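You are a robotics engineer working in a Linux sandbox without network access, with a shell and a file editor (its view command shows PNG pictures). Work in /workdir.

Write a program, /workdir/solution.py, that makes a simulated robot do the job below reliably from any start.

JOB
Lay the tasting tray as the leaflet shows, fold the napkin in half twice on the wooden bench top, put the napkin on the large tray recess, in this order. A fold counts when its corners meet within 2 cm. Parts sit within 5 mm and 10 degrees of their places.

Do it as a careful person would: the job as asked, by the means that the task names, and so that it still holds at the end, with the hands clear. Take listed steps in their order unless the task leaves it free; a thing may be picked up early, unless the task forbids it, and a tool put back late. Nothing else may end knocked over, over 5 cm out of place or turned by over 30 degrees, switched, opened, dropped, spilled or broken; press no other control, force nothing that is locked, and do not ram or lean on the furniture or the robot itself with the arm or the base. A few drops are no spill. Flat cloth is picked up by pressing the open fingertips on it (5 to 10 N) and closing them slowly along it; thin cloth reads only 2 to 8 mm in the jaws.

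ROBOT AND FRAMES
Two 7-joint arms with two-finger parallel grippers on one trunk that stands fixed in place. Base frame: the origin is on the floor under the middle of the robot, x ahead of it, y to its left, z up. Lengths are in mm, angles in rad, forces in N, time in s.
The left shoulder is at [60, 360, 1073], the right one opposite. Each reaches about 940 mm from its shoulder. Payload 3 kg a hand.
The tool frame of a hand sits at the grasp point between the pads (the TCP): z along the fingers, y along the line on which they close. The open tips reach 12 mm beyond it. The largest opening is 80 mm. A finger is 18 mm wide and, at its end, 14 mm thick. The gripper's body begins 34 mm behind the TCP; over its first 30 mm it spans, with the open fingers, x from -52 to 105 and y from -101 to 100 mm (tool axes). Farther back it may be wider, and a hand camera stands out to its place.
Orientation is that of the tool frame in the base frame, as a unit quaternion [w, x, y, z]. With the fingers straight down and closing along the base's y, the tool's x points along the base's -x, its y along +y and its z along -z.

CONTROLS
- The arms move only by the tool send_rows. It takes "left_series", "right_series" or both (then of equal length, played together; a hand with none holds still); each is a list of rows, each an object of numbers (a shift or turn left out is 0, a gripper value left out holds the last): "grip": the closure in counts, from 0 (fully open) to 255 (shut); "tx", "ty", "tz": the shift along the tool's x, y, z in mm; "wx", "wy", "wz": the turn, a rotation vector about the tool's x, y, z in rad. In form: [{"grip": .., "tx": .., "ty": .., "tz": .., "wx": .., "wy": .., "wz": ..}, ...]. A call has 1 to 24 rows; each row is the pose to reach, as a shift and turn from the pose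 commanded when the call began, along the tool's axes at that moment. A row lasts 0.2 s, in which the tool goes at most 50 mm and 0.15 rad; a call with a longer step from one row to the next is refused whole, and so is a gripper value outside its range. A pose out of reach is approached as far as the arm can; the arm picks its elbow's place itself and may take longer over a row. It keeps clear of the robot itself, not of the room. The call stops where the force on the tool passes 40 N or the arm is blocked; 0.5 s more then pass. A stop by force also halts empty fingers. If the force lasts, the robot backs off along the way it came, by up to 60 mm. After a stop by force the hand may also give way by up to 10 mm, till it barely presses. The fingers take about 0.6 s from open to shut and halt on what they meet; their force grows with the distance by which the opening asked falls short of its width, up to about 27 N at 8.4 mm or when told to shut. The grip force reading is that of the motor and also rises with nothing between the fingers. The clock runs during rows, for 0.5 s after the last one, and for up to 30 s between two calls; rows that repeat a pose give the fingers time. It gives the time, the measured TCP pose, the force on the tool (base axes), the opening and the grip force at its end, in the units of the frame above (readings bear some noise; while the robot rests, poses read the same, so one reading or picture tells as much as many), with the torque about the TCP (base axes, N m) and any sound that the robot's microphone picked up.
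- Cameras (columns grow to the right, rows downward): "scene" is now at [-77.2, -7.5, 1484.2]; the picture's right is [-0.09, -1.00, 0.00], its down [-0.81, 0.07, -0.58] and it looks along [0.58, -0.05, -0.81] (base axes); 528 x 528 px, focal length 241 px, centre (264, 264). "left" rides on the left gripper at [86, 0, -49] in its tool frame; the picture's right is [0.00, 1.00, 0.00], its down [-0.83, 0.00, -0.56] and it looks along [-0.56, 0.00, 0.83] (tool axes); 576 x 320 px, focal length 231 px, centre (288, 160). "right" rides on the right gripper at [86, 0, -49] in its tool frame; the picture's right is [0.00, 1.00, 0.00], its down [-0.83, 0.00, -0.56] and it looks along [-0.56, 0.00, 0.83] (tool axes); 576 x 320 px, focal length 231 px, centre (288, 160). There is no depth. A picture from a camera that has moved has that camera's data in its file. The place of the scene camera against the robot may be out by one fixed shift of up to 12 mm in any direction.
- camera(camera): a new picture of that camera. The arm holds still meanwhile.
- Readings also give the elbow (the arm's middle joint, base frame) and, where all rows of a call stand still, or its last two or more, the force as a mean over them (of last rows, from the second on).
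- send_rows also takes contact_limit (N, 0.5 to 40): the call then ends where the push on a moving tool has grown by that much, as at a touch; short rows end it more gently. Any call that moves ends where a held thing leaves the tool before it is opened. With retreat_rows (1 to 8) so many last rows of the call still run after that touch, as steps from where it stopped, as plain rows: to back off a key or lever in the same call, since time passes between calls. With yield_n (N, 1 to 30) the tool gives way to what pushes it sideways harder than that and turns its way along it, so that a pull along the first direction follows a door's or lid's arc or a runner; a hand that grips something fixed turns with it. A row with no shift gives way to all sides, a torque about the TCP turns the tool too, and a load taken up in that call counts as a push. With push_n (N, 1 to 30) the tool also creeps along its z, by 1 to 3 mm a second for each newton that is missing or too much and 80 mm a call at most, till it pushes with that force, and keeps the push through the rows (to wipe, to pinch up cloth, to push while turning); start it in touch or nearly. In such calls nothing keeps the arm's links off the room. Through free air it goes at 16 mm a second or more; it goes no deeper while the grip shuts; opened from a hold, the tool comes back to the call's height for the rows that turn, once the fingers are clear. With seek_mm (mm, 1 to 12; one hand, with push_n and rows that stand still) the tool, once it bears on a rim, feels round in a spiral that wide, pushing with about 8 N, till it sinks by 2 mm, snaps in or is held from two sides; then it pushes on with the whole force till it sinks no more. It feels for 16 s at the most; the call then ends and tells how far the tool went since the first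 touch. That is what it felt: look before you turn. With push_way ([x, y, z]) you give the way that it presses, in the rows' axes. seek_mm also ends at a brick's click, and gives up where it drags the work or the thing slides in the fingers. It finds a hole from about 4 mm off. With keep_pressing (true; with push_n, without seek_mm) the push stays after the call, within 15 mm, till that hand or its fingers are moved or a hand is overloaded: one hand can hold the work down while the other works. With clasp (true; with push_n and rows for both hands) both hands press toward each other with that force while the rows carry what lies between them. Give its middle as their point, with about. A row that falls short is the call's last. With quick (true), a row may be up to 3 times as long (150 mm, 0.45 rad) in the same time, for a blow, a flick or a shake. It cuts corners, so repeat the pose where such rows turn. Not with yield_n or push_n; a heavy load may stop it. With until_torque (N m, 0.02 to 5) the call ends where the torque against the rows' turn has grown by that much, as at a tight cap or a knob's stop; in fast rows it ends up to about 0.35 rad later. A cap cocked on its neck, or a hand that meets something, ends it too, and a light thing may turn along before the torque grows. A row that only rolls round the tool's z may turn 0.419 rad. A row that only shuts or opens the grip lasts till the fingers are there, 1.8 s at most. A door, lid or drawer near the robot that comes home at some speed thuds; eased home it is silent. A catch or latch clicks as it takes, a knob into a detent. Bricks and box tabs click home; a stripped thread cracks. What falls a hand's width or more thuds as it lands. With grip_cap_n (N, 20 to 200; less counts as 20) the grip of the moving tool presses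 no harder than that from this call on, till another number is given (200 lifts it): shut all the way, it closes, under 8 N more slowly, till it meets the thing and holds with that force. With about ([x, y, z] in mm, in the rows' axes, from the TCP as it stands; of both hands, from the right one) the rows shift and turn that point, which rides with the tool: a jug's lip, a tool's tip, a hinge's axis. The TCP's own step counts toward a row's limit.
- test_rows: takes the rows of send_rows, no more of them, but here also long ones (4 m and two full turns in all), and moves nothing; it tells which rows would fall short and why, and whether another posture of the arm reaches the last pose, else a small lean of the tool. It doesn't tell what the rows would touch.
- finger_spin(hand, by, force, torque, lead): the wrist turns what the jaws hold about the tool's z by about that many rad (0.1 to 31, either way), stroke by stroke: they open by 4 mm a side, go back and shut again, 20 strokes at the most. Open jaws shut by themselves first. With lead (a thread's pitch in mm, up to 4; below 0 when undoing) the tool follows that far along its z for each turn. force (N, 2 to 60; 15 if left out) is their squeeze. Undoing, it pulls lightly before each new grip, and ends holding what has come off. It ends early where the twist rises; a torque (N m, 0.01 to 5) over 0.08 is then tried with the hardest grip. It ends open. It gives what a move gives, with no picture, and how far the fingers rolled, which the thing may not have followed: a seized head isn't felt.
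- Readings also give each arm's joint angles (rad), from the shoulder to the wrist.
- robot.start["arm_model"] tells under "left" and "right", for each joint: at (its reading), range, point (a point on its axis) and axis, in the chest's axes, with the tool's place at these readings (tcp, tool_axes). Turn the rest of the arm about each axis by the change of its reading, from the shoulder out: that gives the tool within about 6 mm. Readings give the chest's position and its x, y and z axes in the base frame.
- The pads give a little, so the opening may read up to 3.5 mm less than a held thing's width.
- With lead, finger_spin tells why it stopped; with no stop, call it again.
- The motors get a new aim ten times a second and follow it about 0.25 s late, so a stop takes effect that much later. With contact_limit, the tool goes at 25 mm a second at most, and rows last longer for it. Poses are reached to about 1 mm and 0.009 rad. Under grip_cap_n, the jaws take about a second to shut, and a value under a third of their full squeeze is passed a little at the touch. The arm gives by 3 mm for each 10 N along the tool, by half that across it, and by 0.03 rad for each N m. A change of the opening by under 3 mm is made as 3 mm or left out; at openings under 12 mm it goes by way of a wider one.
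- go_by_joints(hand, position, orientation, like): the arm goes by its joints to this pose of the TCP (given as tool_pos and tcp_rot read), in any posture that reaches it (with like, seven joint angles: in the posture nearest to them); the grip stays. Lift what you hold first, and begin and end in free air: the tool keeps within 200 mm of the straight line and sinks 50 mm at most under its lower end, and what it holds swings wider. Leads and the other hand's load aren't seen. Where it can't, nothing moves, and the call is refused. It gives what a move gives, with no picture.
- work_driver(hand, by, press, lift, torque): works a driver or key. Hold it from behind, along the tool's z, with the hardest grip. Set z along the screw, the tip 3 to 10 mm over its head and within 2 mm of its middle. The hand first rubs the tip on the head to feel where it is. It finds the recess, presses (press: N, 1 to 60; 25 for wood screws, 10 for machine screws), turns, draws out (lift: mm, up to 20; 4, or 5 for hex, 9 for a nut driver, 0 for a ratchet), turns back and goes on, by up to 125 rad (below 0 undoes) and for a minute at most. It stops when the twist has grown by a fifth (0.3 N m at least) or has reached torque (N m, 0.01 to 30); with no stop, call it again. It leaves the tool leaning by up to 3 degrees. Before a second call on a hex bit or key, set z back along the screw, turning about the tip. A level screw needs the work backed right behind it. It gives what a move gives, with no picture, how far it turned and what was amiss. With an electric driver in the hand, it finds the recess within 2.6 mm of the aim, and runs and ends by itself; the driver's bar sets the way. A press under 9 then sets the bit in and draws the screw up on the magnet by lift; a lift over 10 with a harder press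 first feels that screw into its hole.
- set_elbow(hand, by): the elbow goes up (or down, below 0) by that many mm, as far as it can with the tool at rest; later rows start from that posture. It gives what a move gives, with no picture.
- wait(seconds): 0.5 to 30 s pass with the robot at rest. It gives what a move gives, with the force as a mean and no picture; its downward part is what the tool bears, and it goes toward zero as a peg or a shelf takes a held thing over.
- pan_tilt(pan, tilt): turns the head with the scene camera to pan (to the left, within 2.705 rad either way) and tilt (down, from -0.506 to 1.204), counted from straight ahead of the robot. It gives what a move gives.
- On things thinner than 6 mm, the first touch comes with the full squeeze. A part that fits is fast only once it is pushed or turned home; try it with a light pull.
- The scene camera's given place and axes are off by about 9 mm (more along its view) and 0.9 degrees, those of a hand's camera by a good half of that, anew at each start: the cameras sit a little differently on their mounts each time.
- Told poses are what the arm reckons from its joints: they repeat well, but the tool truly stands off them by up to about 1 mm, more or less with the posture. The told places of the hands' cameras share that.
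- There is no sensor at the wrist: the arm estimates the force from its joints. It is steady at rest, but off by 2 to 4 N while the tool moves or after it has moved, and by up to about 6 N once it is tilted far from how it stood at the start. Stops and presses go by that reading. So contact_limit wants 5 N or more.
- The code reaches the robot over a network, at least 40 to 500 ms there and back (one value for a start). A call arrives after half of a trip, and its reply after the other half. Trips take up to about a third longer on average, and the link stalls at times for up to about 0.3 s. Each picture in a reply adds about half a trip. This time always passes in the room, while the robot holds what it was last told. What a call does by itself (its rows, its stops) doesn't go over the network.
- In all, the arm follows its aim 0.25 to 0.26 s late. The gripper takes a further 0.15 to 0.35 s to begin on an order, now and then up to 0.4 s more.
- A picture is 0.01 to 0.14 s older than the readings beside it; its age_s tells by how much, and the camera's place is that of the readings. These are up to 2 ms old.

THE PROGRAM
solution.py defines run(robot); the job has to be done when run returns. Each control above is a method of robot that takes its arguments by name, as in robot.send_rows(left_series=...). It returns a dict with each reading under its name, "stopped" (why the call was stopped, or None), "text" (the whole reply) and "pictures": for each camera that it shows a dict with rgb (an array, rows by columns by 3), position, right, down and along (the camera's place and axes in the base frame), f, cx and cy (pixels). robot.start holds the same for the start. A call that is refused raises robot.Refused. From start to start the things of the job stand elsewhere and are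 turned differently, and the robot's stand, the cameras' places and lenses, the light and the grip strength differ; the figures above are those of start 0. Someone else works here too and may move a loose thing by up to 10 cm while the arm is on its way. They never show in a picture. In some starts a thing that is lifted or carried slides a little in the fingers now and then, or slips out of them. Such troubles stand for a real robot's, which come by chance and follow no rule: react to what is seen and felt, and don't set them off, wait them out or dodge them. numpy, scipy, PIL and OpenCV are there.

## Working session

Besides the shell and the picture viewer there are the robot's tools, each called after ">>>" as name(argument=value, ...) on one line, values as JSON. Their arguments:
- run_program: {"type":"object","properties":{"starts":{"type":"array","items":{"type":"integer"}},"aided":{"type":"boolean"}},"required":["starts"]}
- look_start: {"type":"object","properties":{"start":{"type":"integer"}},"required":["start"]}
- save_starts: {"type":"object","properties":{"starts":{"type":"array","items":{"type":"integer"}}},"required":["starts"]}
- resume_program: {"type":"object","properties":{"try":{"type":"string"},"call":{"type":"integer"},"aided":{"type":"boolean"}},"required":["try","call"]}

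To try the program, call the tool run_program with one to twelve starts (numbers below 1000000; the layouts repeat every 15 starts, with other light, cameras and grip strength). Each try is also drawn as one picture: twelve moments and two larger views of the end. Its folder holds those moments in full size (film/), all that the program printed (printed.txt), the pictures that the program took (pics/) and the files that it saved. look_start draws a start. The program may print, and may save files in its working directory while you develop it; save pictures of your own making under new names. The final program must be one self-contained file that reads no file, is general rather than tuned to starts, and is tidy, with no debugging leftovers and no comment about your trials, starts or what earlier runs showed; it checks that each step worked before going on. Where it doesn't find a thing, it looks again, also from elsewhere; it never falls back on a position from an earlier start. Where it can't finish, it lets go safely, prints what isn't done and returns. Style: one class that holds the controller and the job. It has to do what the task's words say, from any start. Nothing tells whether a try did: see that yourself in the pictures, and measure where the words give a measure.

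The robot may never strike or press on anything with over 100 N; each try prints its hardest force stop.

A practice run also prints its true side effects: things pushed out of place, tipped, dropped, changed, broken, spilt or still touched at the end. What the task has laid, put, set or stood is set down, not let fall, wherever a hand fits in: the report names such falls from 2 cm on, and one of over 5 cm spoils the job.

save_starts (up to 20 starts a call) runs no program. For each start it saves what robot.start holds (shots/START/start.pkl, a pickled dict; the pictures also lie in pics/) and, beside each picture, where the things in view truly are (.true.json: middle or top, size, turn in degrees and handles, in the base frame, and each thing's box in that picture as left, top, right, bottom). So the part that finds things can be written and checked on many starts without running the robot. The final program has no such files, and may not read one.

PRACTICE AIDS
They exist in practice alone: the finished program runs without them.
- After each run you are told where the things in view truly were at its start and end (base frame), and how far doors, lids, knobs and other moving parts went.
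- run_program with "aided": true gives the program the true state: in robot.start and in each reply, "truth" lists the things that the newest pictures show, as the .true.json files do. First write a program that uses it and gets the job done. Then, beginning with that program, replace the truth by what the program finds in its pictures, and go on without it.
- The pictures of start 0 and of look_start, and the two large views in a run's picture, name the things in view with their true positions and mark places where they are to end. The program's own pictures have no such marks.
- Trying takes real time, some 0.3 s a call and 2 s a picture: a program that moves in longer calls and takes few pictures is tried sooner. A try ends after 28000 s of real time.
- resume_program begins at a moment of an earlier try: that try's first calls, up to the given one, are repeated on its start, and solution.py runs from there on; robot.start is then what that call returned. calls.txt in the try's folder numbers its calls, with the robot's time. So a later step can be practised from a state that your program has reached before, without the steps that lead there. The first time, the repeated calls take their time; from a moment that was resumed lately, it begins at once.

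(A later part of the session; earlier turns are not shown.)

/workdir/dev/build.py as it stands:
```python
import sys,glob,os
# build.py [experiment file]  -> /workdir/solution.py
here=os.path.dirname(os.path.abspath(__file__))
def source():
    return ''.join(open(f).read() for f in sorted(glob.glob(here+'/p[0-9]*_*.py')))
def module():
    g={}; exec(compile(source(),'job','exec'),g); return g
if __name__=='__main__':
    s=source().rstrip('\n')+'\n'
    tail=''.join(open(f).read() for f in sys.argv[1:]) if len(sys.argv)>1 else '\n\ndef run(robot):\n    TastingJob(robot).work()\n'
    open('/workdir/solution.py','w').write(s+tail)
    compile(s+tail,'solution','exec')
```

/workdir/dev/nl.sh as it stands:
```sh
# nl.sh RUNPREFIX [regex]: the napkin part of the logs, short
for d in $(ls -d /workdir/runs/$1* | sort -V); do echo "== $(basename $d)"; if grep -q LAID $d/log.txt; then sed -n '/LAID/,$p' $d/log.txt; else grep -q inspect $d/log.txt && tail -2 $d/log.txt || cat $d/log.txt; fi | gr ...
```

>>> run_program(starts=[0,1,3,4,5,7,8,11,12,14], aided=true)

```text
start 0: the program ran to its end; ended at 1087 s after 565 calls; force stops 0; side effects: none; picture: runs/032_start0/film.png
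truly, at the start (base frame, mm): tasting tray middle [801.0, -197.0, 747.0], turned -90.0 degrees; flavour card middle [612.0, 190.0, 773.0], turned -82.0 degrees; iced petit four middle [612.0, -121.0, 763.0], turned -117.0 degrees; iced petit four middle [702.0, 166.0, 758.0], turned -60.0 degrees; iced petit four middle [611.0, -215.0, 763.0], turned 45.0 degrees; iced petit four middle [672.0, 90.0, 761.0], turned -90.0 degrees; cake fork middle [572.0, -366.0, 746.0], turned 0.0 degrees; cake fork middle [639.0, -364.0, 746.0], turned 15.0 degrees; napkin middle [824.0, 244.0, 758.0], its own corners [[816.0, 341.0, 741.0], [766.0, 268.0, 741.0], [832.0, 112.0, 741.0], [938.0, 290.0, 741.0]], 35% lying open; wooden bench top top [874.0, 370.0, 740.0], turned -90.0 degrees; large tray recess top [802.0, -95.0, 749.0], turned -90.0 degrees; clothes peg middle [642.0, 395.0, 748.0], turned -10.0 degrees; sample plate middle [635.0, -83.0, 743.0], turned -90.0 degrees
truly, at the end (base frame, mm): tasting tray middle [801.0, -197.0, 747.0], turned -90.0 degrees; flavour card middle [879.0, -298.0, 782.0], turned -90.0 degrees; iced petit four middle [612.0, -121.0, 763.0], turned -117.0 degrees; iced petit four middle [813.0, -306.0, 767.0], turned 180.0 degrees; iced petit four middle [611.0, -215.0, 763.0], turned 45.0 degrees; iced petit four middle [743.0, -306.0, 766.0], turned 90.0 degrees; cake fork middle [572.0, -366.0, 746.0], turned 0.0 degrees; cake fork middle [639.0, -364.0, 746.0], turned 15.0 degrees; napkin middle [700.0, 155.0, 752.0], its own corners [[617.0, 119.0, 748.0], [628.0, 158.0, 745.0], [600.0, 210.0, 763.0], [863.0, 183.0, 741.0]], 30% lying open; wooden bench top top [874.0, 370.0, 740.0], turned -90.0 degrees; large tray recess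 top [801.0, -95.0, 749.0], turned -90.0 degrees; leaflet middle [1075.0, 7.0, 873.0], turned -91.0 degrees; clothes peg middle [642.0, 395.0, 748.0], turned -10.0 degrees; sample plate middle [635.0, -83.0, 743.0], turned -90.0 degrees

start 1: the program ran to its end; ended at 688 s after 305 calls; force stops 0; side effects: none; picture: runs/032_start1/film.png
truly, at the start (base frame, mm): tasting tray middle [841.0, -161.0, 747.0], turned -91.0 degrees; flavour card middle [689.0, 194.0, 773.0], turned -77.0 degrees; iced petit four middle [628.0, -146.0, 763.0], turned 91.0 degrees; iced petit four middle [603.0, 19.0, 761.0], turned -89.0 degrees; iced petit four middle [671.0, -231.0, 763.0], turned 85.0 degrees; iced petit four middle [628.0, -49.0, 763.0], turned 78.0 degrees; cake fork middle [594.0, -339.0, 746.0], turned 163.0 degrees; cake fork middle [692.0, -365.0, 746.0], turned 1.0 degrees; napkin middle [769.0, 231.0, 757.0], its own corners [[746.0, 321.0, 742.0], [732.0, 242.0, 749.0], [831.0, 117.0, 741.0], [781.0, 278.0, 761.0]], 25% lying open; wooden bench top top [874.0, 370.0, 740.0], turned -90.0 degrees; large tray recess top [843.0, -59.0, 749.0], turned -91.0 degrees; clothes peg middle [642.0, 395.0, 748.0], turned -10.0 degrees; sample plate middle [654.0, -90.0, 743.0], turned -91.0 degrees
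truly, at the end (base frame, mm): tasting tray middle [841.0, -161.0, 747.0], turned -91.0 degrees; flavour card middle [918.0, -263.0, 782.0], turned -91.0 degrees; iced petit four middle [628.0, -146.0, 763.0], turned 91.0 degrees; iced petit four middle [603.0, 19.0, 761.0], turned -89.0 degrees; iced petit four middle [671.0, -231.0, 763.0], turned 85.0 degrees; iced petit four middle [628.0, -49.0, 763.0], turned 78.0 degrees; cake fork middle [594.0, -339.0, 746.0], turned 163.0 degrees; cake fork middle [692.0, -365.0, 746.0], turned 1.0 degrees; napkin middle [833.0, -38.0, 755.0], its own corners [[909.0, 41.0, 752.0], [886.0, 42.0, 749.0], [914.0, 14.0, 750.0], [911.0, 32.0, 753.0]], 25% lying open; wooden bench top top [874.0, 370.0, 740.0], turned -90.0 degrees; large tray recess top [843.0, -59.0, 749.0], turned -91.0 degrees; sample plate middle [654.0, -90.0, 743.0], turned -91.0 degrees; leaflet middle [1085.0, -53.0, 873.0], turned -90.0 degrees

start 3: the program ran to its end; ended at 364 s after 233 calls; force stops 0; side effects: none; picture: runs/032_start3/film.png
truly, at the start (base frame, mm): tasting tray middle [815.0, -215.0, 747.0], turned -92.0 degrees; flavour card middle [618.0, 234.0, 773.0], turned -113.0 degrees; iced petit four middle [654.0, 51.0, 763.0], turned 81.0 degrees; iced petit four middle [741.0, 73.0, 758.0], turned 92.0 degrees; iced petit four middle [649.0, -227.0, 763.0], turned -15.0 degrees; iced petit four middle [580.0, -169.0, 761.0], turned -64.0 degrees; cake fork middle [615.0, -368.0, 746.0], turned 1.0 degrees; cake fork middle [648.0, -345.0, 746.0], turned 0.0 degrees; napkin middle [816.0, 236.0, 756.0], its own corners [[796.0, 327.0, 741.0], [765.0, 253.0, 741.0], [818.0, 109.0, 741.0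], [924.0, 284.0, 741.0]], 36% lying open; wooden bench top top [874.0, 370.0, 740.0], turned -90.0 degrees; large tray recess top [818.0, -113.0, 749.0], turned -92.0 degrees; sample plate middle [634.0, -102.0, 743.0], turned -94.0 degrees; clothes peg middle [642.0, 395.0, 748.0], turned -10.0 degrees
truly, at the end (base frame, mm): tasting tray middle [830.0, -309.0, 747.0], turned -99.0 degrees; flavour card middle [931.0, -421.0, 753.0], turned -102.0 degrees; iced petit four middle [837.0, -353.0, 766.0], turned -9.0 degrees; iced petit four middle [824.0, -418.0, 767.0], turned 81.0 degrees; iced petit four middle [649.0, -227.0, 763.0], turned -15.0 degrees; iced petit four middle [580.0, -169.0, 761.0], turned -64.0 degrees; cake fork middle [615.0, -368.0, 746.0], turned 1.0 degrees; cake fork middle [648.0, -345.0, 746.0], turned 0.0 degrees; napkin middle [816.0, 236.0, 756.0], its own corners [[796.0, 327.0, 741.0], [765.0, 253.0, 741.0], [818.0, 109.0, 741.0], [924.0, 284.0, 741.0]], 36% lying open; wooden bench top top [874.0, 370.0, 740.0], turned -90.0 degrees; large tray recess top [846.0, -209.0, 749.0], turned -99.0 degrees; clothes peg middle [642.0, 395.0, 748.0], turned -10.0 degrees; sample plate middle [634.0, -102.0, 743.0], turned -94.0 degrees

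start 4: the program ran to its end; ended at 880 s after 386 calls; force stops 0; side effects: none; picture: runs/032_start4/film.png
truly, at the start (base frame, mm): tasting tray middle [800.0, -234.0, 747.0], turned -87.0 degrees; flavour card middle [593.0, 83.0, 773.0], turned -107.0 degrees; iced petit four middle [627.0, -184.0, 763.0], turned -86.0 degrees; iced petit four middle [728.0, 38.0, 758.0], turned -138.0 degrees; iced petit four middle [600.0, -265.0, 763.0], turned -76.0 degrees; iced petit four middle [575.0, -31.0, 761.0], turned -74.0 degrees; cake fork middle [597.0, -411.0, 746.0], turned 11.0 degrees; cake fork middle [645.0, -391.0, 746.0], turned 6.0 degrees; napkin middle [822.0, 156.0, 758.0], its own corners [[801.0, 248.0, 741.0], [767.0, 168.0, 741.0], [824.0, -15.0, 741.0], [858.0, 207.0, 743.0]], 31% lying open; wooden bench top top [874.0, 320.0, 740.0], turned -90.0 degrees; large tray recess top [794.0, -133.0, 749.0], turned -87.0 degrees; sample plate middle [627.0, -145.0, 743.0], turned -90.0 degrees; clothes peg middle [642.0, 345.0, 748.0], turned -10.0 degrees
truly, at the end (base frame, mm): tasting tray middle [800.0, -234.0, 747.0], turned -87.0 degrees; flavour card middle [884.0, -329.0, 782.0], turned -87.0 degrees; iced petit four middle [627.0, -184.0, 763.0], turned -86.0 degrees; iced petit four middle [818.0, -342.0, 767.0], turned 3.0 degrees; iced petit four middle [600.0, -265.0, 763.0], turned -76.0 degrees; iced petit four middle [575.0, -31.0, 761.0], turned -74.0 degrees; cake fork middle [597.0, -411.0, 746.0], turned 11.0 degrees; cake fork middle [645.0, -391.0, 746.0], turned 6.0 degrees; napkin middle [751.0, 89.0, 745.0], its own corners [[830.0, 167.0, 741.0], [814.0, 153.0, 754.0], [838.0,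 138.0, 741.0], [830.0, 140.0, 750.0]], 26% lying open; wooden bench top top [874.0, 320.0, 740.0], turned -90.0 degrees; large tray recess top [794.0, -133.0, 749.0], turned -87.0 degrees; sample plate middle [627.0, -145.0, 743.0], turned -90.0 degrees; clothes peg middle [642.0, 345.0, 748.0], turned -10.0 degrees; leaflet middle [1058.0, -50.0, 873.0], turned -89.0 degrees

start 5: the program ran to its end; ended at 663 s after 340 calls; force stops 0; side effects: none; picture: runs/032_start5/film.png
truly, at the start (base frame, mm): tasting tray middle [815.0, -287.0, 747.0], turned -87.0 degrees; flavour card middle [618.0, 69.0, 773.0], turned -102.0 degrees; iced petit four middle [654.0, -252.0, 763.0], turned 78.0 degrees; iced petit four middle [626.0, -328.0, 764.0], turned -173.0 degrees; iced petit four middle [673.0, 92.0, 757.0], turned 168.0 degrees; iced petit four middle [585.0, -136.0, 762.0], turned -9.0 degrees; cake fork middle [563.0, -325.0, 746.0], turned 177.0 degrees; cake fork middle [659.0, -440.0, 746.0], turned 4.0 degrees; napkin middle [812.0, 108.0, 758.0], its own corners [[796.0, 202.0, 742.0], [768.0, 112.0, 741.0], [843.0, -27.0, 741.0], [853.0, 147.0, 745.0]], 27% lying open; wooden bench top top [874.0, 270.0, 740.0], turned -90.0 degrees; large tray recess top [811.0, -185.0, 749.0], turned -87.0 degrees; clothes peg middle [642.0, 295.0, 748.0], turned -10.0 degrees
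truly, at the end (base frame, mm): tasting tray middle [815.0, -288.0, 747.0], turned -87.0 degrees; flavour card middle [898.0, -383.0, 782.0], turned -87.0 degrees; iced petit four middle [654.0, -252.0, 763.0], turned 78.0 degrees; iced petit four middle [626.0, -328.0, 764.0], turned -173.0 degrees; iced petit four middle [759.0, -333.0, 766.0], turned 3.0 degrees; iced petit four middle [585.0, -136.0, 762.0], turned -9.0 degrees; cake fork middle [563.0, -325.0, 746.0], turned 177.0 degrees; cake fork middle [659.0, -440.0, 746.0], turned 4.0 degrees; napkin middle [811.0, -178.0, 755.0], its own corners [[858.0, -87.0, 750.0], [860.0, -87.0, 755.0], [871.0, -92.0, 761.0], [887.0, -111.0, 751.0]], 24% lying open; wooden bench top top [874.0, 270.0, 740.0], turned -90.0 degrees; large tray recess top [810.0, -186.0, 749.0], turned -87.0 degrees; sample plate middle [627.0, -195.0, 743.0], turned -90.0 degrees; leaflet middle [1057.0, -94.0, 873.0], turned -88.0 degrees

start 7: the program ran to its end; ended at 955 s after 516 calls; force stops 3, the hardest at 40 N; side effects: none; picture: runs/032_start7/film.png
truly, at the start (base frame, mm): tasting tray middle [794.0, -167.0, 747.0], turned -90.0 degrees; flavour card middle [689.0, 221.0, 773.0], turned -78.0 degrees; iced petit four middle [616.0, -33.0, 763.0], turned -145.0 degrees; iced petit four middle [582.0, 67.0, 762.0], turned -64.0 degrees; iced petit four middle [627.0, -160.0, 763.0], turned -86.0 degrees; iced petit four middle [726.0, 131.0, 757.0], turned -85.0 degrees; cake fork middle [601.0, -288.0, 746.0], turned 2.0 degrees; cake fork middle [645.0, -303.0, 746.0], turned -1.0 degrees; napkin middle [820.0, 261.0, 756.0], its own corners [[786.0, 373.0, 741.0], [776.0, 286.0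, 741.0], [840.0, 144.0, 741.0], [935.0, 329.0, 741.0]], 37% lying open; wooden bench top top [874.0, 420.0, 740.0], turned -90.0 degrees; large tray recess top [794.0, -65.0, 749.0], turned -90.0 degrees; sample plate middle [626.0, -45.0, 743.0], turned -89.0 degrees; clothes peg middle [642.0, 445.0, 748.0], turned -10.0 degrees
truly, at the end (base frame, mm): tasting tray middle [794.0, -167.0, 747.0], turned -90.0 degrees; flavour card middle [873.0, -268.0, 782.0], turned -90.0 degrees; iced petit four middle [616.0, -33.0, 763.0], turned -145.0 degrees; iced petit four middle [808.0, -276.0, 767.0], turned -90.0 degrees; napkin middle [688.0, 232.0, 754.0], its own corners [[790.0, 170.0, 741.0], [615.0, 183.0, 749.0], [589.0, 283.0, 745.0], [716.0, 150.0, 741.0]], 25% lying open; wooden bench top top [874.0, 420.0, 740.0], turned -90.0 degrees; clothes peg middle [642.0, 445.0, 748.0], turned -10.0 degrees; sample plate middle [626.0, -45.0, 743.0], turned -89.0 degrees; leaflet middle [1024.0, -72.0, 873.0], turned -91.0 degrees

start 8: the program ran to its end; ended at 268 s after 151 calls; force stops 0; side effects: none; picture: runs/032_start8/film.png
truly, at the start (base frame, mm): tasting tray middle [808.0, -216.0, 747.0], turned -89.0 degrees; flavour card middle [621.0, 129.0, 773.0], turned -114.0 degrees; iced petit four middle [597.0, 26.0, 763.0], turned -76.0 degrees; iced petit four middle [692.0, 211.0, 758.0], turned -57.0 degrees; iced petit four middle [608.0, -232.0, 763.0], turned 130.0 degrees; iced petit four middle [617.0, -125.0, 763.0], turned -164.0 degrees; cake fork middle [601.0, -367.0, 746.0], turned 8.0 degrees; cake fork middle [655.0, -343.0, 746.0], turned -1.0 degrees; napkin middle [818.0, 253.0, 755.0],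 its own corners [[824.0, 341.0, 742.0], [795.0, 259.0, 741.0], [839.0, 111.0, 742.0], [912.0, 281.0, 741.0]], 26% lying open; wooden bench top top [874.0, 370.0, 740.0], turned -90.0 degrees; large tray recess top [806.0, -114.0, 749.0], turned -89.0 degrees; clothes peg middle [642.0, 395.0, 748.0], turned -10.0 degrees; sample plate middle [624.0, -100.0, 743.0], turned -87.0 degrees
truly, at the end (base frame, mm): tasting tray middle [808.0, -216.0, 747.0], turned -89.0 degrees; flavour card middle [621.0, 129.0, 773.0], turned -114.0 degrees; iced petit four middle [821.0, -259.0, 766.0], turned -179.0 degrees; iced petit four middle [712.0, 8.0, 767.0], turned 33.0 degrees; iced petit four middle [608.0, -232.0, 763.0], turned 130.0 degrees; iced petit four middle [617.0, -125.0, 763.0], turned -164.0 degrees; cake fork middle [601.0, -367.0, 746.0], turned 8.0 degrees; napkin middle [818.0, 253.0, 755.0], its own corners [[824.0, 341.0, 742.0], [795.0, 259.0, 741.0], [839.0, 111.0, 742.0], [912.0, 281.0, 741.0]], 26% lying open; wooden bench top top [874.0, 370.0, 740.0], turned -90.0 degrees; large tray recess top [806.0, -114.0, 749.0], turned -89.0 degrees; sample plate middle [624.0, -100.0, 743.0], turned -87.0 degrees; clothes peg middle [642.0, 395.0, 748.0], turned -10.0 degrees; leaflet middle [1071.0, -86.0, 873.0], turned -87.0 degrees

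start 11: the program ran to its end; ended at 816 s after 372 calls; force stops 0; side effects: none; picture: runs/032_start11/film.png
truly, at the start (base frame, mm): tasting tray middle [802.0, -195.0, 747.0], turned -92.0 degrees; flavour card middle [642.0, 214.0, 773.0], turned -106.0 degrees; iced petit four middle [627.0, -134.0, 763.0], turned -86.0 degrees; iced petit four middle [595.0, -62.0, 764.0], turned 7.0 degrees; iced petit four middle [597.0, -199.0, 763.0], turned -29.0 degrees; iced petit four middle [730.0, 84.0, 757.0], turned 115.0 degrees; cake fork middle [603.0, -347.0, 746.0], turned -1.0 degrees; cake fork middle [648.0, -365.0, 746.0], turned -178.0 degrees; napkin middle [828.0, 239.0, 756.0], its own corners [[828.0, 339.0, 741.0], [780.0, 252.0, 741.0], [849.0, 113.0, 742.0], [926.0, 282.0, 741.0]], 31% lying open; wooden bench top top [874.0, 370.0, 740.0], turned -90.0 degrees; large tray recess top [806.0, -93.0, 749.0], turned -92.0 degrees; clothes peg middle [642.0, 395.0, 748.0], turned -10.0 degrees; sample plate middle [627.0, -95.0, 743.0], turned -90.0 degrees
truly, at the end (base frame, mm): tasting tray middle [802.0, -195.0, 747.0], turned -92.0 degrees; flavour card middle [877.0, -297.0, 782.0], turned -92.0 degrees; iced petit four middle [627.0, -134.0, 763.0], turned -86.0 degrees; iced petit four middle [595.0, -62.0, 764.0], turned 7.0 degrees; iced petit four middle [597.0, -199.0, 763.0], turned -29.0 degrees; iced petit four middle [742.0, -301.0, 766.0], turned 88.0 degrees; cake fork middle [603.0, -347.0, 746.0], turned -1.0 degrees; cake fork middle [648.0, -365.0, 746.0], turned -178.0 degrees; napkin middle [698.0, 134.0, 754.0], its own corners [[573.0, 118.0, 742.0], [676.0, 178.0, 741.0], [877.0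, 191.0, 752.0], [591.0, 150.0, 762.0]], 24% lying open; wooden bench top top [874.0, 370.0, 740.0], turned -90.0 degrees; large tray recess top [805.0, -93.0, 749.0], turned -92.0 degrees; clothes peg middle [642.0, 395.0, 748.0], turned -10.0 degrees; sample plate middle [627.0, -95.0, 743.0], turned -90.0 degrees; leaflet middle [1070.0, -124.0, 873.0], turned -94.0 degrees

start 12: the program ran to its end; ended at 440 s after 231 calls; force stops 0; side effects: none; picture: runs/032_start12/film.png
truly, at the start (base frame, mm): tasting tray middle [814.0, -221.0, 747.0], turned -87.0 degrees; flavour card middle [586.0, 122.0, 773.0], turned -93.0 degrees; iced petit four middle [596.0, -189.0, 763.0], turned 151.0 degrees; iced petit four middle [615.0, -117.0, 764.0], turned 109.0 degrees; iced petit four middle [638.0, -263.0, 763.0], turned -178.0 degrees; iced petit four middle [677.0, 72.0, 757.0], turned -145.0 degrees; cake fork middle [611.0, -384.0, 746.0], turned -3.0 degrees; cake fork middle [663.0, -387.0, 746.0], turned 3.0 degrees; napkin middle [821.0, 174.0, 753.0], its own corners [[807.0, 261.0, 742.0], [799.0, 169.0, 741.0], [850.0, 37.0, 741.0], [897.0, 237.0, 741.0]], 29% lying open; wooden bench top top [874.0, 320.0, 740.0], turned -90.0 degrees; large tray recess top [809.0, -119.0, 749.0], turned -87.0 degrees; clothes peg middle [642.0, 345.0, 748.0], turned -10.0 degrees; sample plate middle [613.0, -147.0, 743.0], turned -88.0 degrees
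truly, at the end (base frame, mm): tasting tray middle [814.0, -221.0, 747.0], turned -87.0 degrees; flavour card middle [898.0, -316.0, 782.0], turned -87.0 degrees; iced petit four middle [596.0, -189.0, 763.0], turned 151.0 degrees; iced petit four middle [615.0, -117.0, 764.0], turned 109.0 degrees; iced petit four middle [638.0, -263.0, 763.0], turned -178.0 degrees; iced petit four middle [762.0, -333.0, 766.0], turned 94.0 degrees; cake fork middle [611.0, -384.0, 746.0], turned -3.0 degrees; cake fork middle [663.0, -387.0, 746.0], turned 3.0 degrees; napkin middle [801.0, -112.0, 755.0], its own corners [[893.0, -63.0, 750.0], [806.0, -36.0, 753.0], [879.0, -34.0, 752.0], [876.0, -36.0, 750.0]], 23% lying open; wooden bench top top [874.0, 320.0, 740.0], turned -90.0 degrees; large tray recess top [808.0, -119.0, 749.0], turned -87.0 degrees; sample plate middle [613.0, -147.0, 743.0], turned -88.0 degrees; leaflet middle [1076.0, -44.0, 873.0], turned -87.0 degrees

start 14: the program ran to its end; ended at 875 s after 430 calls; force stops 2, the hardest at 40 N; side effects: none; picture: runs/032_start14/film.png
truly, at the start (base frame, mm): tasting tray middle [822.0, -214.0, 747.0], turned -91.0 degrees; flavour card middle [611.0, 154.0, 773.0], turned -65.0 degrees; iced petit four middle [639.0, -12.0, 763.0], turned 83.0 degrees; iced petit four middle [681.0, 148.0, 758.0], turned -133.0 degrees; iced petit four middle [632.0, -202.0, 763.0], turned -91.0 degrees; iced petit four middle [627.0, -99.0, 763.0], turned -96.0 degrees; cake fork middle [665.0, -389.0, 746.0], turned 13.0 degrees; cake fork middle [602.0, -406.0, 746.0], turned -169.0 degrees; napkin middle [806.0, 206.0, 757.0], its own corners [[786.0, 296.0, 742.0], [765.0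, 223.0, 741.0], [828.0, 71.0, 741.0], [899.0, 263.0, 741.0]], 31% lying open; wooden bench top top [874.0, 320.0, 740.0], turned -90.0 degrees; large tray recess top [824.0, -112.0, 749.0], turned -91.0 degrees; sample plate middle [624.0, -137.0, 743.0], turned -94.0 degrees; clothes peg middle [642.0, 345.0, 748.0], turned -10.0 degrees
truly, at the end (base frame, mm): tasting tray middle [822.0, -214.0, 747.0], turned -91.0 degrees; flavour card middle [899.0, -316.0, 782.0], turned -91.0 degrees; iced petit four middle [639.0, -12.0, 763.0], turned 83.0 degrees; iced petit four middle [832.0, -323.0, 767.0], turned -91.0 degrees; iced petit four middle [632.0, -202.0, 763.0], turned -91.0 degrees; iced petit four middle [627.0, -99.0, 763.0], turned -96.0 degrees; cake fork middle [665.0, -389.0, 746.0], turned 13.0 degrees; cake fork middle [602.0, -406.0, 746.0], turned -169.0 degrees; napkin middle [708.0, 125.0, 755.0], its own corners [[723.0, 139.0, 748.0], [587.0, 102.0, 760.0], [684.0, 182.0, 741.0], [840.0, 174.0, 741.0]], 30% lying open; wooden bench top top [874.0, 320.0, 740.0], turned -90.0 degrees; large tray recess top [824.0, -112.0, 749.0], turned -91.0 degrees; clothes peg middle [642.0, 345.0, 748.0], turned -10.0 degrees; leaflet middle [1069.0, -109.0, 873.0], turned -94.0 degrees; sample plate middle [624.0, -137.0, 743.0], turned -94.0 degrees
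```

```bash
cd /workdir/dev; bash nl.sh 032 "STEP|NOTE|MARK|Trouble|Error|SHORT|STOP" 175 | grep -v -E "STEP (retake|take_two)"
```

```text
== 032_start0
490 MARK trailing [[-17.0,147.0],[10.0,-148.0]] [True,True] [[64,-149,84],[10,-149,1],[-13,148,12],[67,144,79]]
522 MARK trailing [[-23.0,154.0],[6.0,-148.0]] [False,True] [[62,-149,83],[6,-149,1],[-23,152,5],[68,143,80]]
522 NOTE the lower corners no longer lie flat
671 MARK trailing [[11.0,145.0],[11.0,-163.0]] [True,True] [[11,-163,8],[98,-95,70],[65,127,81],[11,146,6]]
682 SHORT {'right': (([610.5,179.1,862. ]),([601.7,176.6,885.1]),([1.1, 1.1,-0.5, 1. , 0.5, 1.2, 0.5]))}
686 SHORT {'right': (([618.1,176.1,846.7]),([630.4,175.6,802. ]),([1.1, 1.1,-0.5, 1.1, 0.5, 1.1, 0.6]))}
686 NOTE a hand was stopped on its way to the napkin
689 SHORT {'right': (([618.1,176.2,847. ]),([618.1,176.2,897. ]),([1.1, 1.1,-0.5, 1.1, 0.5, 1.1, 0.6]))}
689 SHORT {'right': (([618.1,176.2,847. ]),([618.1,176.2,872.3]),([1.1, 1.1,-0.5, 1.1, 0.5, 1.1, 0.6]))}
690 SHORT {'right': (([618.1,176.2,847. ]),([430.,-450.,1030.]),([1.1, 1.1,-0.5, 1.1, 0.5, 1.1, 0.6]))}
699 SHORT {'left': (([567. , 168.8,1150.2]),([840.3,169.5,780. ]),([0.8,-0.1,-0.4, 1.9,-0. , 1.3,-1. ]))}
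850 MARK trailing [[-19.0,146.0],[19.0,-163.0]] [True,True] [[-20,147,6],[19,-164,1],[62,-141,65],[66,135,80]]
865 SHORT {'right': (([621.3,154.3,885.7]),([610.1,175. ,802. ]),([0.9, 1.1,-0.4, 0.8, 0.5, 1.5, 0.6]))}
865 NOTE a hand was stopped on its way to the napkin
867 SHORT {'right': (([621.2,154.8,889.9]),([621.4,154.6,934.9]),([0.9, 1.1,-0.4, 0.8, 0.5, 1.5, 0.6]))}
1028 MARK trailing [[27.0,137.0],[25.0,-133.0]] [True,np.False_] [[64,-144,80],[22,-139,16],[19,151,14],[65,142,79]]
1044 MARK trailing [[-1.0,153.0],[15.0,-142.0]] [True,np.False_] [[65,-143,79],[14,-147,15],[0,155,12],[66,143,81]]
1061 MARK trailing [[3.0,154.0],[17.0,-141.0]] [True,np.False_] [[63,-143,80],[16,-147,15],[3,157,12],[64,142,80]]
1066 NOTE the napkin does not lie flat on the bench
<run_path>.TastingJob.Trouble: the napkin could not be folded
== 032_start1
278 MARK trailing [[-5.0,125.0],[41.0,-165.0]] [np.False_,True] [[68,-156,73],[40,-167,8],[-8,130,22],[68,138,80]]
298 MARK trailing [[-2.0,117.0],[42.0,-175.0]] [np.False_,True] [[68,-155,72],[42,-176,9],[-5,124,21],[68,139,78]]
317 MARK trailing [[-3.0,117.0],[38.0,-174.0]] [np.False_,True] [[69,-156,72],[39,-176,9],[-6,125,21],[68,137,79]]
323 NOTE the napkin does not lie flat on the bench
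507 MARK trailing [[27.0,170.0],[8.0,-129.0]] [True,True] [[7,-137,9],[26,172,1],[72,133,85],[67,-135,53]]
545 MARK trailing [[23.0,170.0],[3.0,-131.0]] [True,True] [[2,-138,8],[23,172,1],[73,136,85],[66,-143,69]]
556 SHORT {'left': (([830.1,393.8,810.5]),([824.3,375.1,806.2]),([-0.1, 1.1, 0.2, 1.1,-0.2, 1. ,-1.4])),'right': (([651.9,165.4,806. ]),([656.2,174.4,813.4]),([1. , 1.1,-0.4, 
556 MARK released [[35.0,156.0],[15.0,-116.0]] [[-1,-138,9],[21,172,1],[30,160,19],[-3,-116,1]]
572 MARK folded 300.0 True 314x154 fill 0.87 ([((1,2),21),((0,3),23)],[[-2.0,-140.0],[21.0,173.0],[31.0,160.0],[-4.0,-118.0]],[8.0,2.0,14.0,1.0])
572 STEP second_fold
628 MARK folded 150.0 True 166x164 fill 0.87 ([((0,3),11),((2,3),13),((0,2),19),((0,1),20),((1,3),25),((1,2),32)],[[96.0,56.0],[79.0,45.0],[111.0,44.0],[102.0,50.0]],[1.0,1.0,
628 STEP carry_napkin
688 MARK final [-11. 20. 6.] [[64.0,101.0,3.0],[41.0,101.0,0.0],[69.0,74.0,1.0],[66.0,92.0,4.0]]
== 032_start3
<run_path>.TastingJob.Trouble: the card is not in sight
== 032_start4
330 MARK trailing [[-10.0,158.0],[27.0,-147.0]] [False,True] [[55,-135,58],[28,-148,1],[-11,159,3],[69,126,81]]
350 MARK trailing [[-12.0,152.0],[20.0,-154.0]] [False,True] [[55,-135,58],[20,-156,1],[-13,155,3],[70,126,81]]
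371 MARK trailing [[-12.0,151.0],[19.0,-157.0]] [False,True] [[56,-134,58],[19,-158,1],[-12,152,3],[69,126,81]]
377 NOTE the napkin does not lie flat on the bench
548 MARK trailing [[34.0,142.0],[100.0,-95.0]] [True,np.False_] [[65,129,81],[35,144,2],[104,-101,3],[62,-119,99]]
567 MARK trailing [[31.0,150.0],[82.0,-71.0]] [True,False] [[65,129,81],[32,152,2],[124,-101,1],[61,-120,99]]
586 MARK trailing [[26.0,151.0],[78.0,-74.0]] [True,False] [[65,130,81],[26,152,2],[127,-105,1],[60,-119,100]]
592 NOTE the napkin does not lie flat on the bench
756 MARK trailing [[8.0,113.0],[71.0,-181.0]] [True,True] [[71,-183,1],[45,-134,62],[63,146,79],[9,113,1]]
797 MARK trailing [[6.0,113.0],[71.0,-182.0]] [True,True] [[71,-183,1],[70,-142,81],[64,148,79],[6,114,1]]
812 MARK released [[19.0,99.0],[82.0,-170.0]] [[72,-189,1],[67,-180,9],[3,107,19],[7,114,1]]
828 MARK folded 300.0 True 313x150 fill 0.85 ([((0,1),10),((2,3),16)],[[72.0,-189.0],[66.0,-181.0],[-1.0,106.0],[7.0,116.0]],[1.0,2.0,11.0,1.0])
828 STEP second_fold
<run_path>.TastingJob.Trouble: the napkin could not be folded
== 032_start5
296 MARK trailing [[-16.0,157.0],[12.0,-147.0]] [False,True] [[63,-138,67],[9,-148,1],[-15,158,3],[66,134,78]]
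314 MARK trailing [[-18.0,151.0],[12.0,-153.0]] [False,True] [[63,-139,67],[10,-154,1],[-17,151,4],[66,134,81]]
331 MARK trailing [[-19.0,149.0],[13.0,-155.0]] [False,True] [[64,-138,68],[11,-156,1],[-18,149,4],[67,134,82]]
336 NOTE the napkin does not lie flat on the bench
494 MARK trailing [[37.0,154.0],[28.0,-150.0]] [True,True] [[37,158,1],[26,-150,6],[65,-142,81],[59,140,78]]
526 MARK trailing [[33.0,159.0],[15.0,-144.0]] [True,True] [[32,161,1],[13,-145,6],[60,-150,78],[60,142,78]]
541 SHORT {'left': (([843. ,260.6,810.2]),([837.7,247.4,808.6]),([0. , 1.2, 0.2, 0.9,-0.2, 1.1,-1.2])),'right': (([665.4, 34.8,807.5]),([669. , 42.3,813.6]),([0.2, 1. , 0.6, 1
541 MARK released [[45.0,144.0],[27.0,-129.0]] [[30,165,1],[14,-146,5],[4,-139,15],[32,155,18]]
555 MARK folded 300.0 True 308x156 fill 0.90 ([((0,3),11),((1,2),13)],[[30.0,165.0],[14.0,-146.0],[4.0,-139.0],[31.0,159.0]],[1.0,5.0,9.0,11.0])
555 STEP second_fold
610 MARK folded 150.0 True 161x161 fill 0.89 ([((0,1),5),((1,2),15),((2,3),17),((0,2),19),((1,3),30),((0,3),32)],[[72.0,27.0],[74.0,27.0],[87.0,30.0],[104.0,28.0]],[1.0,6.0,11
610 STEP carry_napkin
662 MARK final [-0. 8. 6.] [[51.0,96.0,1.0],[53.0,96.0,6.0],[64.0,91.0,12.0],[79.0,71.0,2.0]]
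== 032_start7
460 MARK trailing [[24.0,133.0],[90.0,-155.0]] [True,False] [[99,-150,1],[53,-138,40],[63,161,82],[24,133,1]]
477 MARK trailing [[18.0,136.0],[85.0,-137.0]] [True,False] [[103,-133,0],[55,-138,38],[63,160,82],[18,137,1]]
493 MARK trailing [[18.0,135.0],[88.0,-160.0]] [True,True] [[88,-161,1],[55,-138,38],[64,159,80],[17,135,1]]
525 MARK trailing [[19.0,135.0],[85.0,-160.0]] [True,True] [[85,-160,1],[63,-148,69],[63,150,82],[20,136,1]]
532 MARK released [[31.0,122.0],[98.0,-147.0]] [[88,-159,1],[66,-153,4],[8,128,18],[20,136,1]]
546 MARK folded 300.0 True 296x153 fill 0.86 ([((2,3),22),((0,1),24)],[[88.0,-159.0],[65.0,-152.0],[6.0,126.0],[22.0,138.0]],[1.0,1.0,11.0,1.0])
546 STEP second_fold
594 MARK folded 150.0 False 181x153 fill 0.83 ([((2,3),18),((1,3),21),((0,1),27),((0,3),36),((1,2),39),((0,2),52)],[[86.0,60.0],[84.0,33.0],[121.0,21.0],[104.0,29.0]],[1.0,2.0
720 MARK trailing [[91.0,-58.0],[100.0,64.0]] [np.False_,np.False_] [[120,119,2],[184,-64,1],[74,-100,1],[115,118,34]]
736 MARK trailing [[86.0,-61.0],[105.0,66.0]] [np.False_,False] [[107,104,1],[187,-65,1],[74,-101,1],[115,117,35]]
753 MARK trailing [[82.0,-69.0],[103.0,68.0]] [True,np.False_] [[109,103,1],[187,-65,1],[74,-100,1],[118,118,37]]
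758 NOTE the napkin does not lie flat on the bench
892 STOP row 4 (left hand): F passed its limit a z [(751.1,[-1.8,-0.2,5.7])]
911 STOP row 4 (left hand): F passed its limit a z [(751.0,[1.3,-0.8,0.8])]
931 STOP row 6 (left hand): F passed its limit a z [(751.1,[-0.7,-0.3,0.2])]
934 NOTE the pinch at a corner caught nothing
<run_path>.TastingJob.Trouble: the napkin could not be folded
== 032_start8
<run_path>.TastingJob.Trouble: the raspberry does not sit in its place
== 032_start11
322 MARK trailing [[26.0,148.0],[53.0,-166.0]] [True,True] [[61,140,77],[55,-122,74],[53,-168,1],[27,146,1]]
357 MARK trailing [[24.0,148.0],[52.0,-166.0]] [True,True] [[61,150,78],[48,-147,59],[52,-168,1],[25,145,1]]
366 SHORT {'left': (([812.8,342.7,808.8]),([809.9,332.8,809.1]),([-0.1, 1. , 0.2, 1.2,-0.2, 0.9,-1.3])),'right': (([668.8, 83.7,806.8]),([671.5, 89.3,814.7]),([0.9, 1. ,-0.4, 
366 MARK released [[36.0,133.0],[64.0,-152.0]] [[14,128,13],[56,-162,4],[51,-169,1],[25,142,1]]
381 MARK folded 300.0 True 321x141 fill 0.91 ([((1,2),9),((0,3),18)],[[16.0,128.0],[56.0,-163.0],[50.0,-167.0],[25.0,142.0]],[5.0,5.0,1.0,1.0])
381 STEP second_fold
442 MARK folded 150.0 False 168x133 fill 0.91 ([((2,3),16),((1,3),16),((0,1),19),((0,3),20),((0,2),22),((1,2),28)],[[112.0,17.0],[95.0,19.0],[112.0,39.0],[98.0,31.0]],[1.0,11.
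568 MARK trailing [[2.0,161.0],[15.0,-142.0]] [True,True] [[78,-133,96],[14,-144,2],[2,163,1],[67,132,80]]
580 SHORT {'right': (([617.2,182.1,867.3]),([610.5,179.2,885.2]),([1. , 1.1,-0.5, 0.9, 0.5, 1.2, 0.6]))}
586 SHORT {'right': (([631. ,188.3,847.6]),([645.1,189.6,803.2]),([1.1, 1.1,-0.6, 1. , 0.5, 1. , 0.7]))}
586 NOTE a hand was stopped on its way to the napkin
588 SHORT {'right': (([631.2,188. ,847.5]),([631.2,188. ,897.5]),([1.1, 1.1,-0.6, 1. , 0.5, 1. , 0.7]))}
589 SHORT {'right': (([631.2,188. ,847.5]),([631.2,188. ,873.2]),([1.1, 1.1,-0.6, 1. , 0.5, 1. , 0.7]))}
747 MARK trailing [[28.0,170.0],[6.0,-140.0]] [True,True] [[5,-136,2],[30,172,1],[60,145,68],[62,-141,59]]
788 MARK trailing [[23.0,174.0],[-12.0,-130.0]] [True,np.False_] [[-15,-131,1],[24,176,1],[61,152,68],[72,-141,79]]
788 NOTE the lower corners no longer lie flat
<run_path>.TastingJob.Trouble: the napkin could not be folded
== 032_start12
285 MARK trailing [[21.0,141.0],[45.0,-165.0]] [True,True] [[63,138,77],[58,-135,81],[44,-167,1],[25,143,9]]
295 SHORT {'right': (([652. ,116.9,862.2]),([656.2,112.4,887.5]),([0.9, 1.1,-0.5, 1. , 0.5, 1.3, 0.4]))}
316 MARK trailing [[20.0,140.0],[43.0,-165.0]] [True,True] [[63,146,77],[61,-153,75],[43,-167,1],[23,143,9]]
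324 SHORT {'left': (([820.2,316.3,809.6]),([816.7,301.3,808.2]),([-0. , 1. , 0.2, 1.2,-0.2, 1. ,-1.2])),'right': (([674.5, 63.3,806.8]),([677.6, 73. ,813.2]),([0.9, 1. ,-0.5, 
324 MARK released [[34.0,125.0],[55.0,-150.0]] [[16,126,19],[56,-162,13],[36,-169,1],[26,141,10]]
338 MARK folded 300.0 True 312x153 fill 0.88 ([((0,3),20),((1,2),24)],[[15.0,125.0],[56.0,-162.0],[36.0,-169.0],[25.0,142.0]],[6.0,12.0,1.0,7.0])
338 STEP second_fold
396 MARK folded 150.0 True 163x150 fill 0.86 ([((2,3),5),((0,3),24),((0,2),26),((1,3),63),((1,2),65),((0,1),81)],[[123.0,18.0],[44.0,4.0],[102.0,33.0],[101.0,28.0]],[1.0,8.0,4
396 STEP carry_napkin
440 MARK final [-7. 6. 7.] [[88.0,50.0,2.0],[2.0,82.0,5.0],[75.0,80.0,4.0],[72.0,78.0,2.0]]
== 032_start14
338 MARK trailing [[-12.0,144.0],[31.0,-160.0]] [True,True] [[59,-142,44],[30,-162,1],[-12,144,8],[66,133,80]]
367 STOP row 5 (right hand): F passed its limit z [(752.5,[2.2,-1.0,-1.0])]
374 SHORT {'right': (([633.2,142.8,870.1]),([634. ,143.4,888.3]),([0.9, 1.1,-0.4, 0.9, 0.5, 1.4, 0.3]))}
375 SHORT {'right': (([629. ,142.2,872.4]),([608.5,145.6,885.3]),([0.9, 1.1,-0.4, 1. , 0.5, 1.3, 0.4]))}
398 MARK trailing [[-16.0,146.0],[9.0,-154.0]] [True,True] [[56,-153,72],[8,-155,1],[-15,145,8],[68,144,80]]
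407 SHORT {'left': (([789.3,345.3,810.9]),([787.5,334.5,810.3]),([-0.1, 0.9, 0.2, 1.4,-0.2, 0.9,-1.3])),'right': (([649.7, 99. ,808.4]),([650.4,105.7,811. ]),([1. , 1. ,-0.4, 
407 MARK released [[-3.0,132.0],[20.0,-141.0]] [[-3,-152,9],[8,-158,1],[-19,149,2],[-14,147,3]]
422 MARK folded 300.0 True 318x153 fill 0.91 ([((2,3),2),((0,1),11)],[[0.0,-157.0],[8.0,-158.0],[-19.0,149.0],[-17.0,147.0]],[9.0,1.0,2.0,3.0])
422 STEP second_fold
477 MARK folded 150.0 False 247x180 fill 0.76 ([((0,3),32),((0,1),95),((1,3),107),((2,3),109),((0,2),141),((1,2),198)],[[61.0,35.0],[-18.0,88.0],[33.0,-103.0],[49.0,4.0]],[1.0
569 STOP row 5 (left hand): F passed its limit a z [(752.3,[-0.8,-0.1,-0.9])]
614 MARK trailing [[20.0,114.0],[93.0,-102.0]] [False,np.False_] [[61,134,72],[32,128,24],[99,-107,1],[49,-125,86]]
631 MARK trailing [[34.0,131.0],[90.0,-92.0]] [np.False_,np.False_] [[62,134,72],[30,135,20],[91,-93,1],[49,-125,86]]
648 MARK trailing [[34.0,127.0],[79.0,-77.0]] [np.False_,True] [[62,134,71],[29,131,20],[86,-87,1],[49,-126,86]]
654 NOTE the napkin does not lie flat on the bench
813 MARK trailing [[61.0,163.0],[54.0,-112.0]] [True,np.False_] [[59,168,10],[43,-114,19],[79,-111,101],[66,116,24]]
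830 MARK trailing [[56.0,159.0],[58.0,-117.0]] [True,np.False_] [[54,163,10],[49,-123,19],[79,-111,102],[65,115,24]]
848 MARK trailing [[48.0,159.0],[57.0,-123.0]] [True,np.False_] [[47,161,9],[46,-125,19],[79,-111,102],[63,115,26]]
853 NOTE the napkin does not lie flat on the bench
857 SHORT {'right': (([668.1, 127.1,1063.4]),([669.1, 128.3,1079.9]),([0.8, 1.1,-0.5, 0.5, 0.4, 1.7, 0.4]))}
<run_path>.TastingJob.Trouble: the napkin could not be folded
```

```bash
cd /workdir/dev && cat sv.py; cat rv.py; cat tl.py | head -60; cat dd.py
```

```text
import sys,glob
from dd import *
# sv.py RUNPREFIX cols scale tag... : top views (ortho) with true corners, of the pictures whose tag holds one of the words
def top(j,v,s=1.0,box=None):
    x0,x1,y0,y1=box or (530,950,j.tray[1]+170,j.tray[1]+650)
    xs=x1-(np.arange(int((x1-x0)*s))+.5)/s; ys=y1-(np.arange(int((y1-y0)*s))+.5)/s
    X=np.stack(np.broadcast_arrays(xs[:,None],ys[None,:],j.bench+2),-1)
    im=j.sample(v.rgb,j.project(v,X)); im=np.clip(im*(200/np.percentile(v.rgb[...,0],85)),0,255).astype(np.uint8)
    P=lambda p:(int((y1-p[1])*s),int((x1-p[0])*s))
    for t in v.truth:
        if t['name']=='napkin':
            for k,c in enumerate(t['own_corners']):
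                col=(255,0,0) if c[2]<760 else (255,255,0)
                cv2.circle(im,P(c),3,col,1); cv2.putText(im,'%d'%k,P(np.array(c)+[3,-3,0]),0,0.45,col)
    return im
if __name__=='__main__':
    ims=[];lab=[]
    for d in sorted(glob.glob('/workdir/runs/'+sys.argv[1]+'*'),key=lambda s:int(s.split('start')[-1].split('_')[0])):
        name=d.split('/')[-1]; j,V=dump(name)
        for v in V:
            if any(k in v.tag or k==str(v.index) for k in sys.argv[4:]):
                ims.append(top(j,v,float(sys.argv[3]))); lab.append('%s %d t%.0f %s %s'%(name[9:],v.index,v.clock,v.hand[0],v.tag[:18]))
    sheet(ims,int(sys.argv[2]),'/tmp/a.png',lab,1); print(len(ims))
import sys
from dd import *
# rv.py RUN cols scale idx...: raw pictures with true corners
j,V=dump(sys.argv[1]); s=float(sys.argv[3]); ims=[];lab=[]
if len(sys.argv)==4:
    print([(v.index,int(v.clock),v.hand[0],v.tag.split('/')[0][:8]) for v in V if 'napkin' in v.tag or 'corner' in v.tag or 'pinch' in v.tag or 'lowest' in v.tag or 'fold' in v.tag]); sys.exit()
for i in sys.argv[4:]:
    v=V[int(i)]; im=np.clip(zoom(v,s=s)*(200/np.percentile(v.rgb[...,0],85)),0,255).astype(np.uint8)
    for t in v.truth:
        if t['name']=='napkin':
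            for k,p in enumerate(j.project(v,np.array(t['own_corners'],float))):
                q=tuple(int(x) for x in np.clip((p+.5)*s,-999,9999)); cv2.circle(im,q,3,(255,0,0),1); cv2.putText(im,str(k),(q[0]+3,q[1]-3),0,0.5,(255,255,0))
    ims.append(im); lab.append('%d t%.0f %s'%(v.index,v.clock,v.tag[:20]))
sheet(ims,int(sys.argv[2]),'/tmp/a.png',lab,1)
import json, glob, os, pickle, numpy as np, cv2
from PIL import Image, ImageDraw
def load(f):
    f=f[:-4] if f.endswith('.png') else f
    d=json.load(open(f+'.json'))
    for k in ('position','right','down','along'): d[k]=np.array(d[k],float)
    d['rgb']=np.array(Image.open(f+'.png').convert('RGB'))
    return d
def proj(p,X):
    X=np.asarray(X,float)-p['position']; z=X@p['along']
    return np.stack([p['cx']+p['f']*(X@p['right'])/z-0.5,p['cy']+p['f']*(X@p['down'])/z-0.5],-1)
def ortho(p,z,x0,x1,y0,y1,s=1.0):
    xs=x1-(np.arange(int((x1-x0)*s))+.5)/s; ys=y1-(np.arange(int((y1-y0)*s))+.5)/s
    X=np.stack(np.broadcast_arrays(xs[:,None],ys[None,:],z),-1)
    uv=proj(p,X).astype(np.float32)
    return cv2.remap(p['rgb'],uv[...,0],uv[...,1],cv2.INTER_CUBIC)
def sheet(ims,cols,out,labels=None,scale=1):
    ims=[Image.fromarray(i) if isinstance(i,np.ndarray) else i for i in ims]
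    if scale!=1: ims=[i.resize((int(i.width*scale),int(i.height*scale)),Image.LANCZOS) for i in ims]
    w=max(i.width for i in ims); h=max(i.height for i in ims)
    W=Image.new('RGB',(w*min(cols,len(ims)),h*((len(ims)+cols-1)//cols)))
    d=ImageDraw.Draw(W)
    for k,i in enumerate(ims):
        W.paste(i,((k%cols)*w,(k//cols)*h))
        if labels: d.text(((k%cols)*w+3,(k//cols)*h+3),str(labels[k]),fill=(255,255,0))
    W.save(out)
def grid(im,x0,x1,y0,y1,s,step=50):
    im=Image.fromarray(im); d=ImageDraw.Draw(im)
    for x in range(int(np.ceil(x0/step)*step),int(x1)+1,step):
        v=(x1-x)*s; d.line([(0,v),(8,v)],fill=(255,0,0)); d.text((10,v-5),str(x),fill=(255,0,0))
    for y in range(int(np.ceil(y0/step)*step),int(y1)+1,step):
        u=(y1-y)*s; d.line([(u,0),(u,8)],fill=(255,0,0)); d.text((u-8,10),str(y),fill=(255,0,0))
    return im
def logs(pat='005_*'):
    for d in sorted(glob.glob('/workdir/runs/'+pat),key=lambda s:(s.split('/')[-1][:3],int(s.split('start')[-1]))):
        if os.path.exists(d+'/log.pkl'): yield int(d.split('start')[-1]),pickle.load(open(d+'/log.pkl','rb'))
import build,pickle,numpy as np,cv2,glob
from tl import *
from types import SimpleNamespace as N
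np.set_printoptions(precision=1,suppress=True,linewidth=170)
J=build.module()['TastingJob']
start=pickle.load(open('/workdir/shots/0/start.pkl','rb'))
def dump(run):
    d=pickle.load(open(sorted(glob.glob('/workdir/runs/'+run))[-1]+'/dump.pkl','rb'))
    j=J(N(start=start)); j.mount=d['mount']; j.tray=d['tray']; j.wood=d['wood']; j.extra=d.get('extra')
    V=[]
    for i,s in enumerate(d['shots']):
        v=j.as_view(s['hand'],s['pic'],s['tool'],s['gap']); v.truth=s['truth']; v.tag=s['tag']; v.index=i; v.clock=s['clock']; v.tray=s['tray']; v.other=s['other']; V.append(v)
    return j,V
def zoom(v,box=None,s=3):
    im=v.rgb.astype(np.uint8)
    im=cv2.resize(im,None,fx=s,fy=s,interpolation=cv2.INTER_CUBIC)
    return im
def dots(im,px,s,c,r=1):
    for p in np.reshape(px,(-1,2)):
        if np.isfinite(p).all(): cv2.circle(im,(int(round((p[0]+.5)*s)),int(round((p[1]+.5)*s))),r,c,-1)
```

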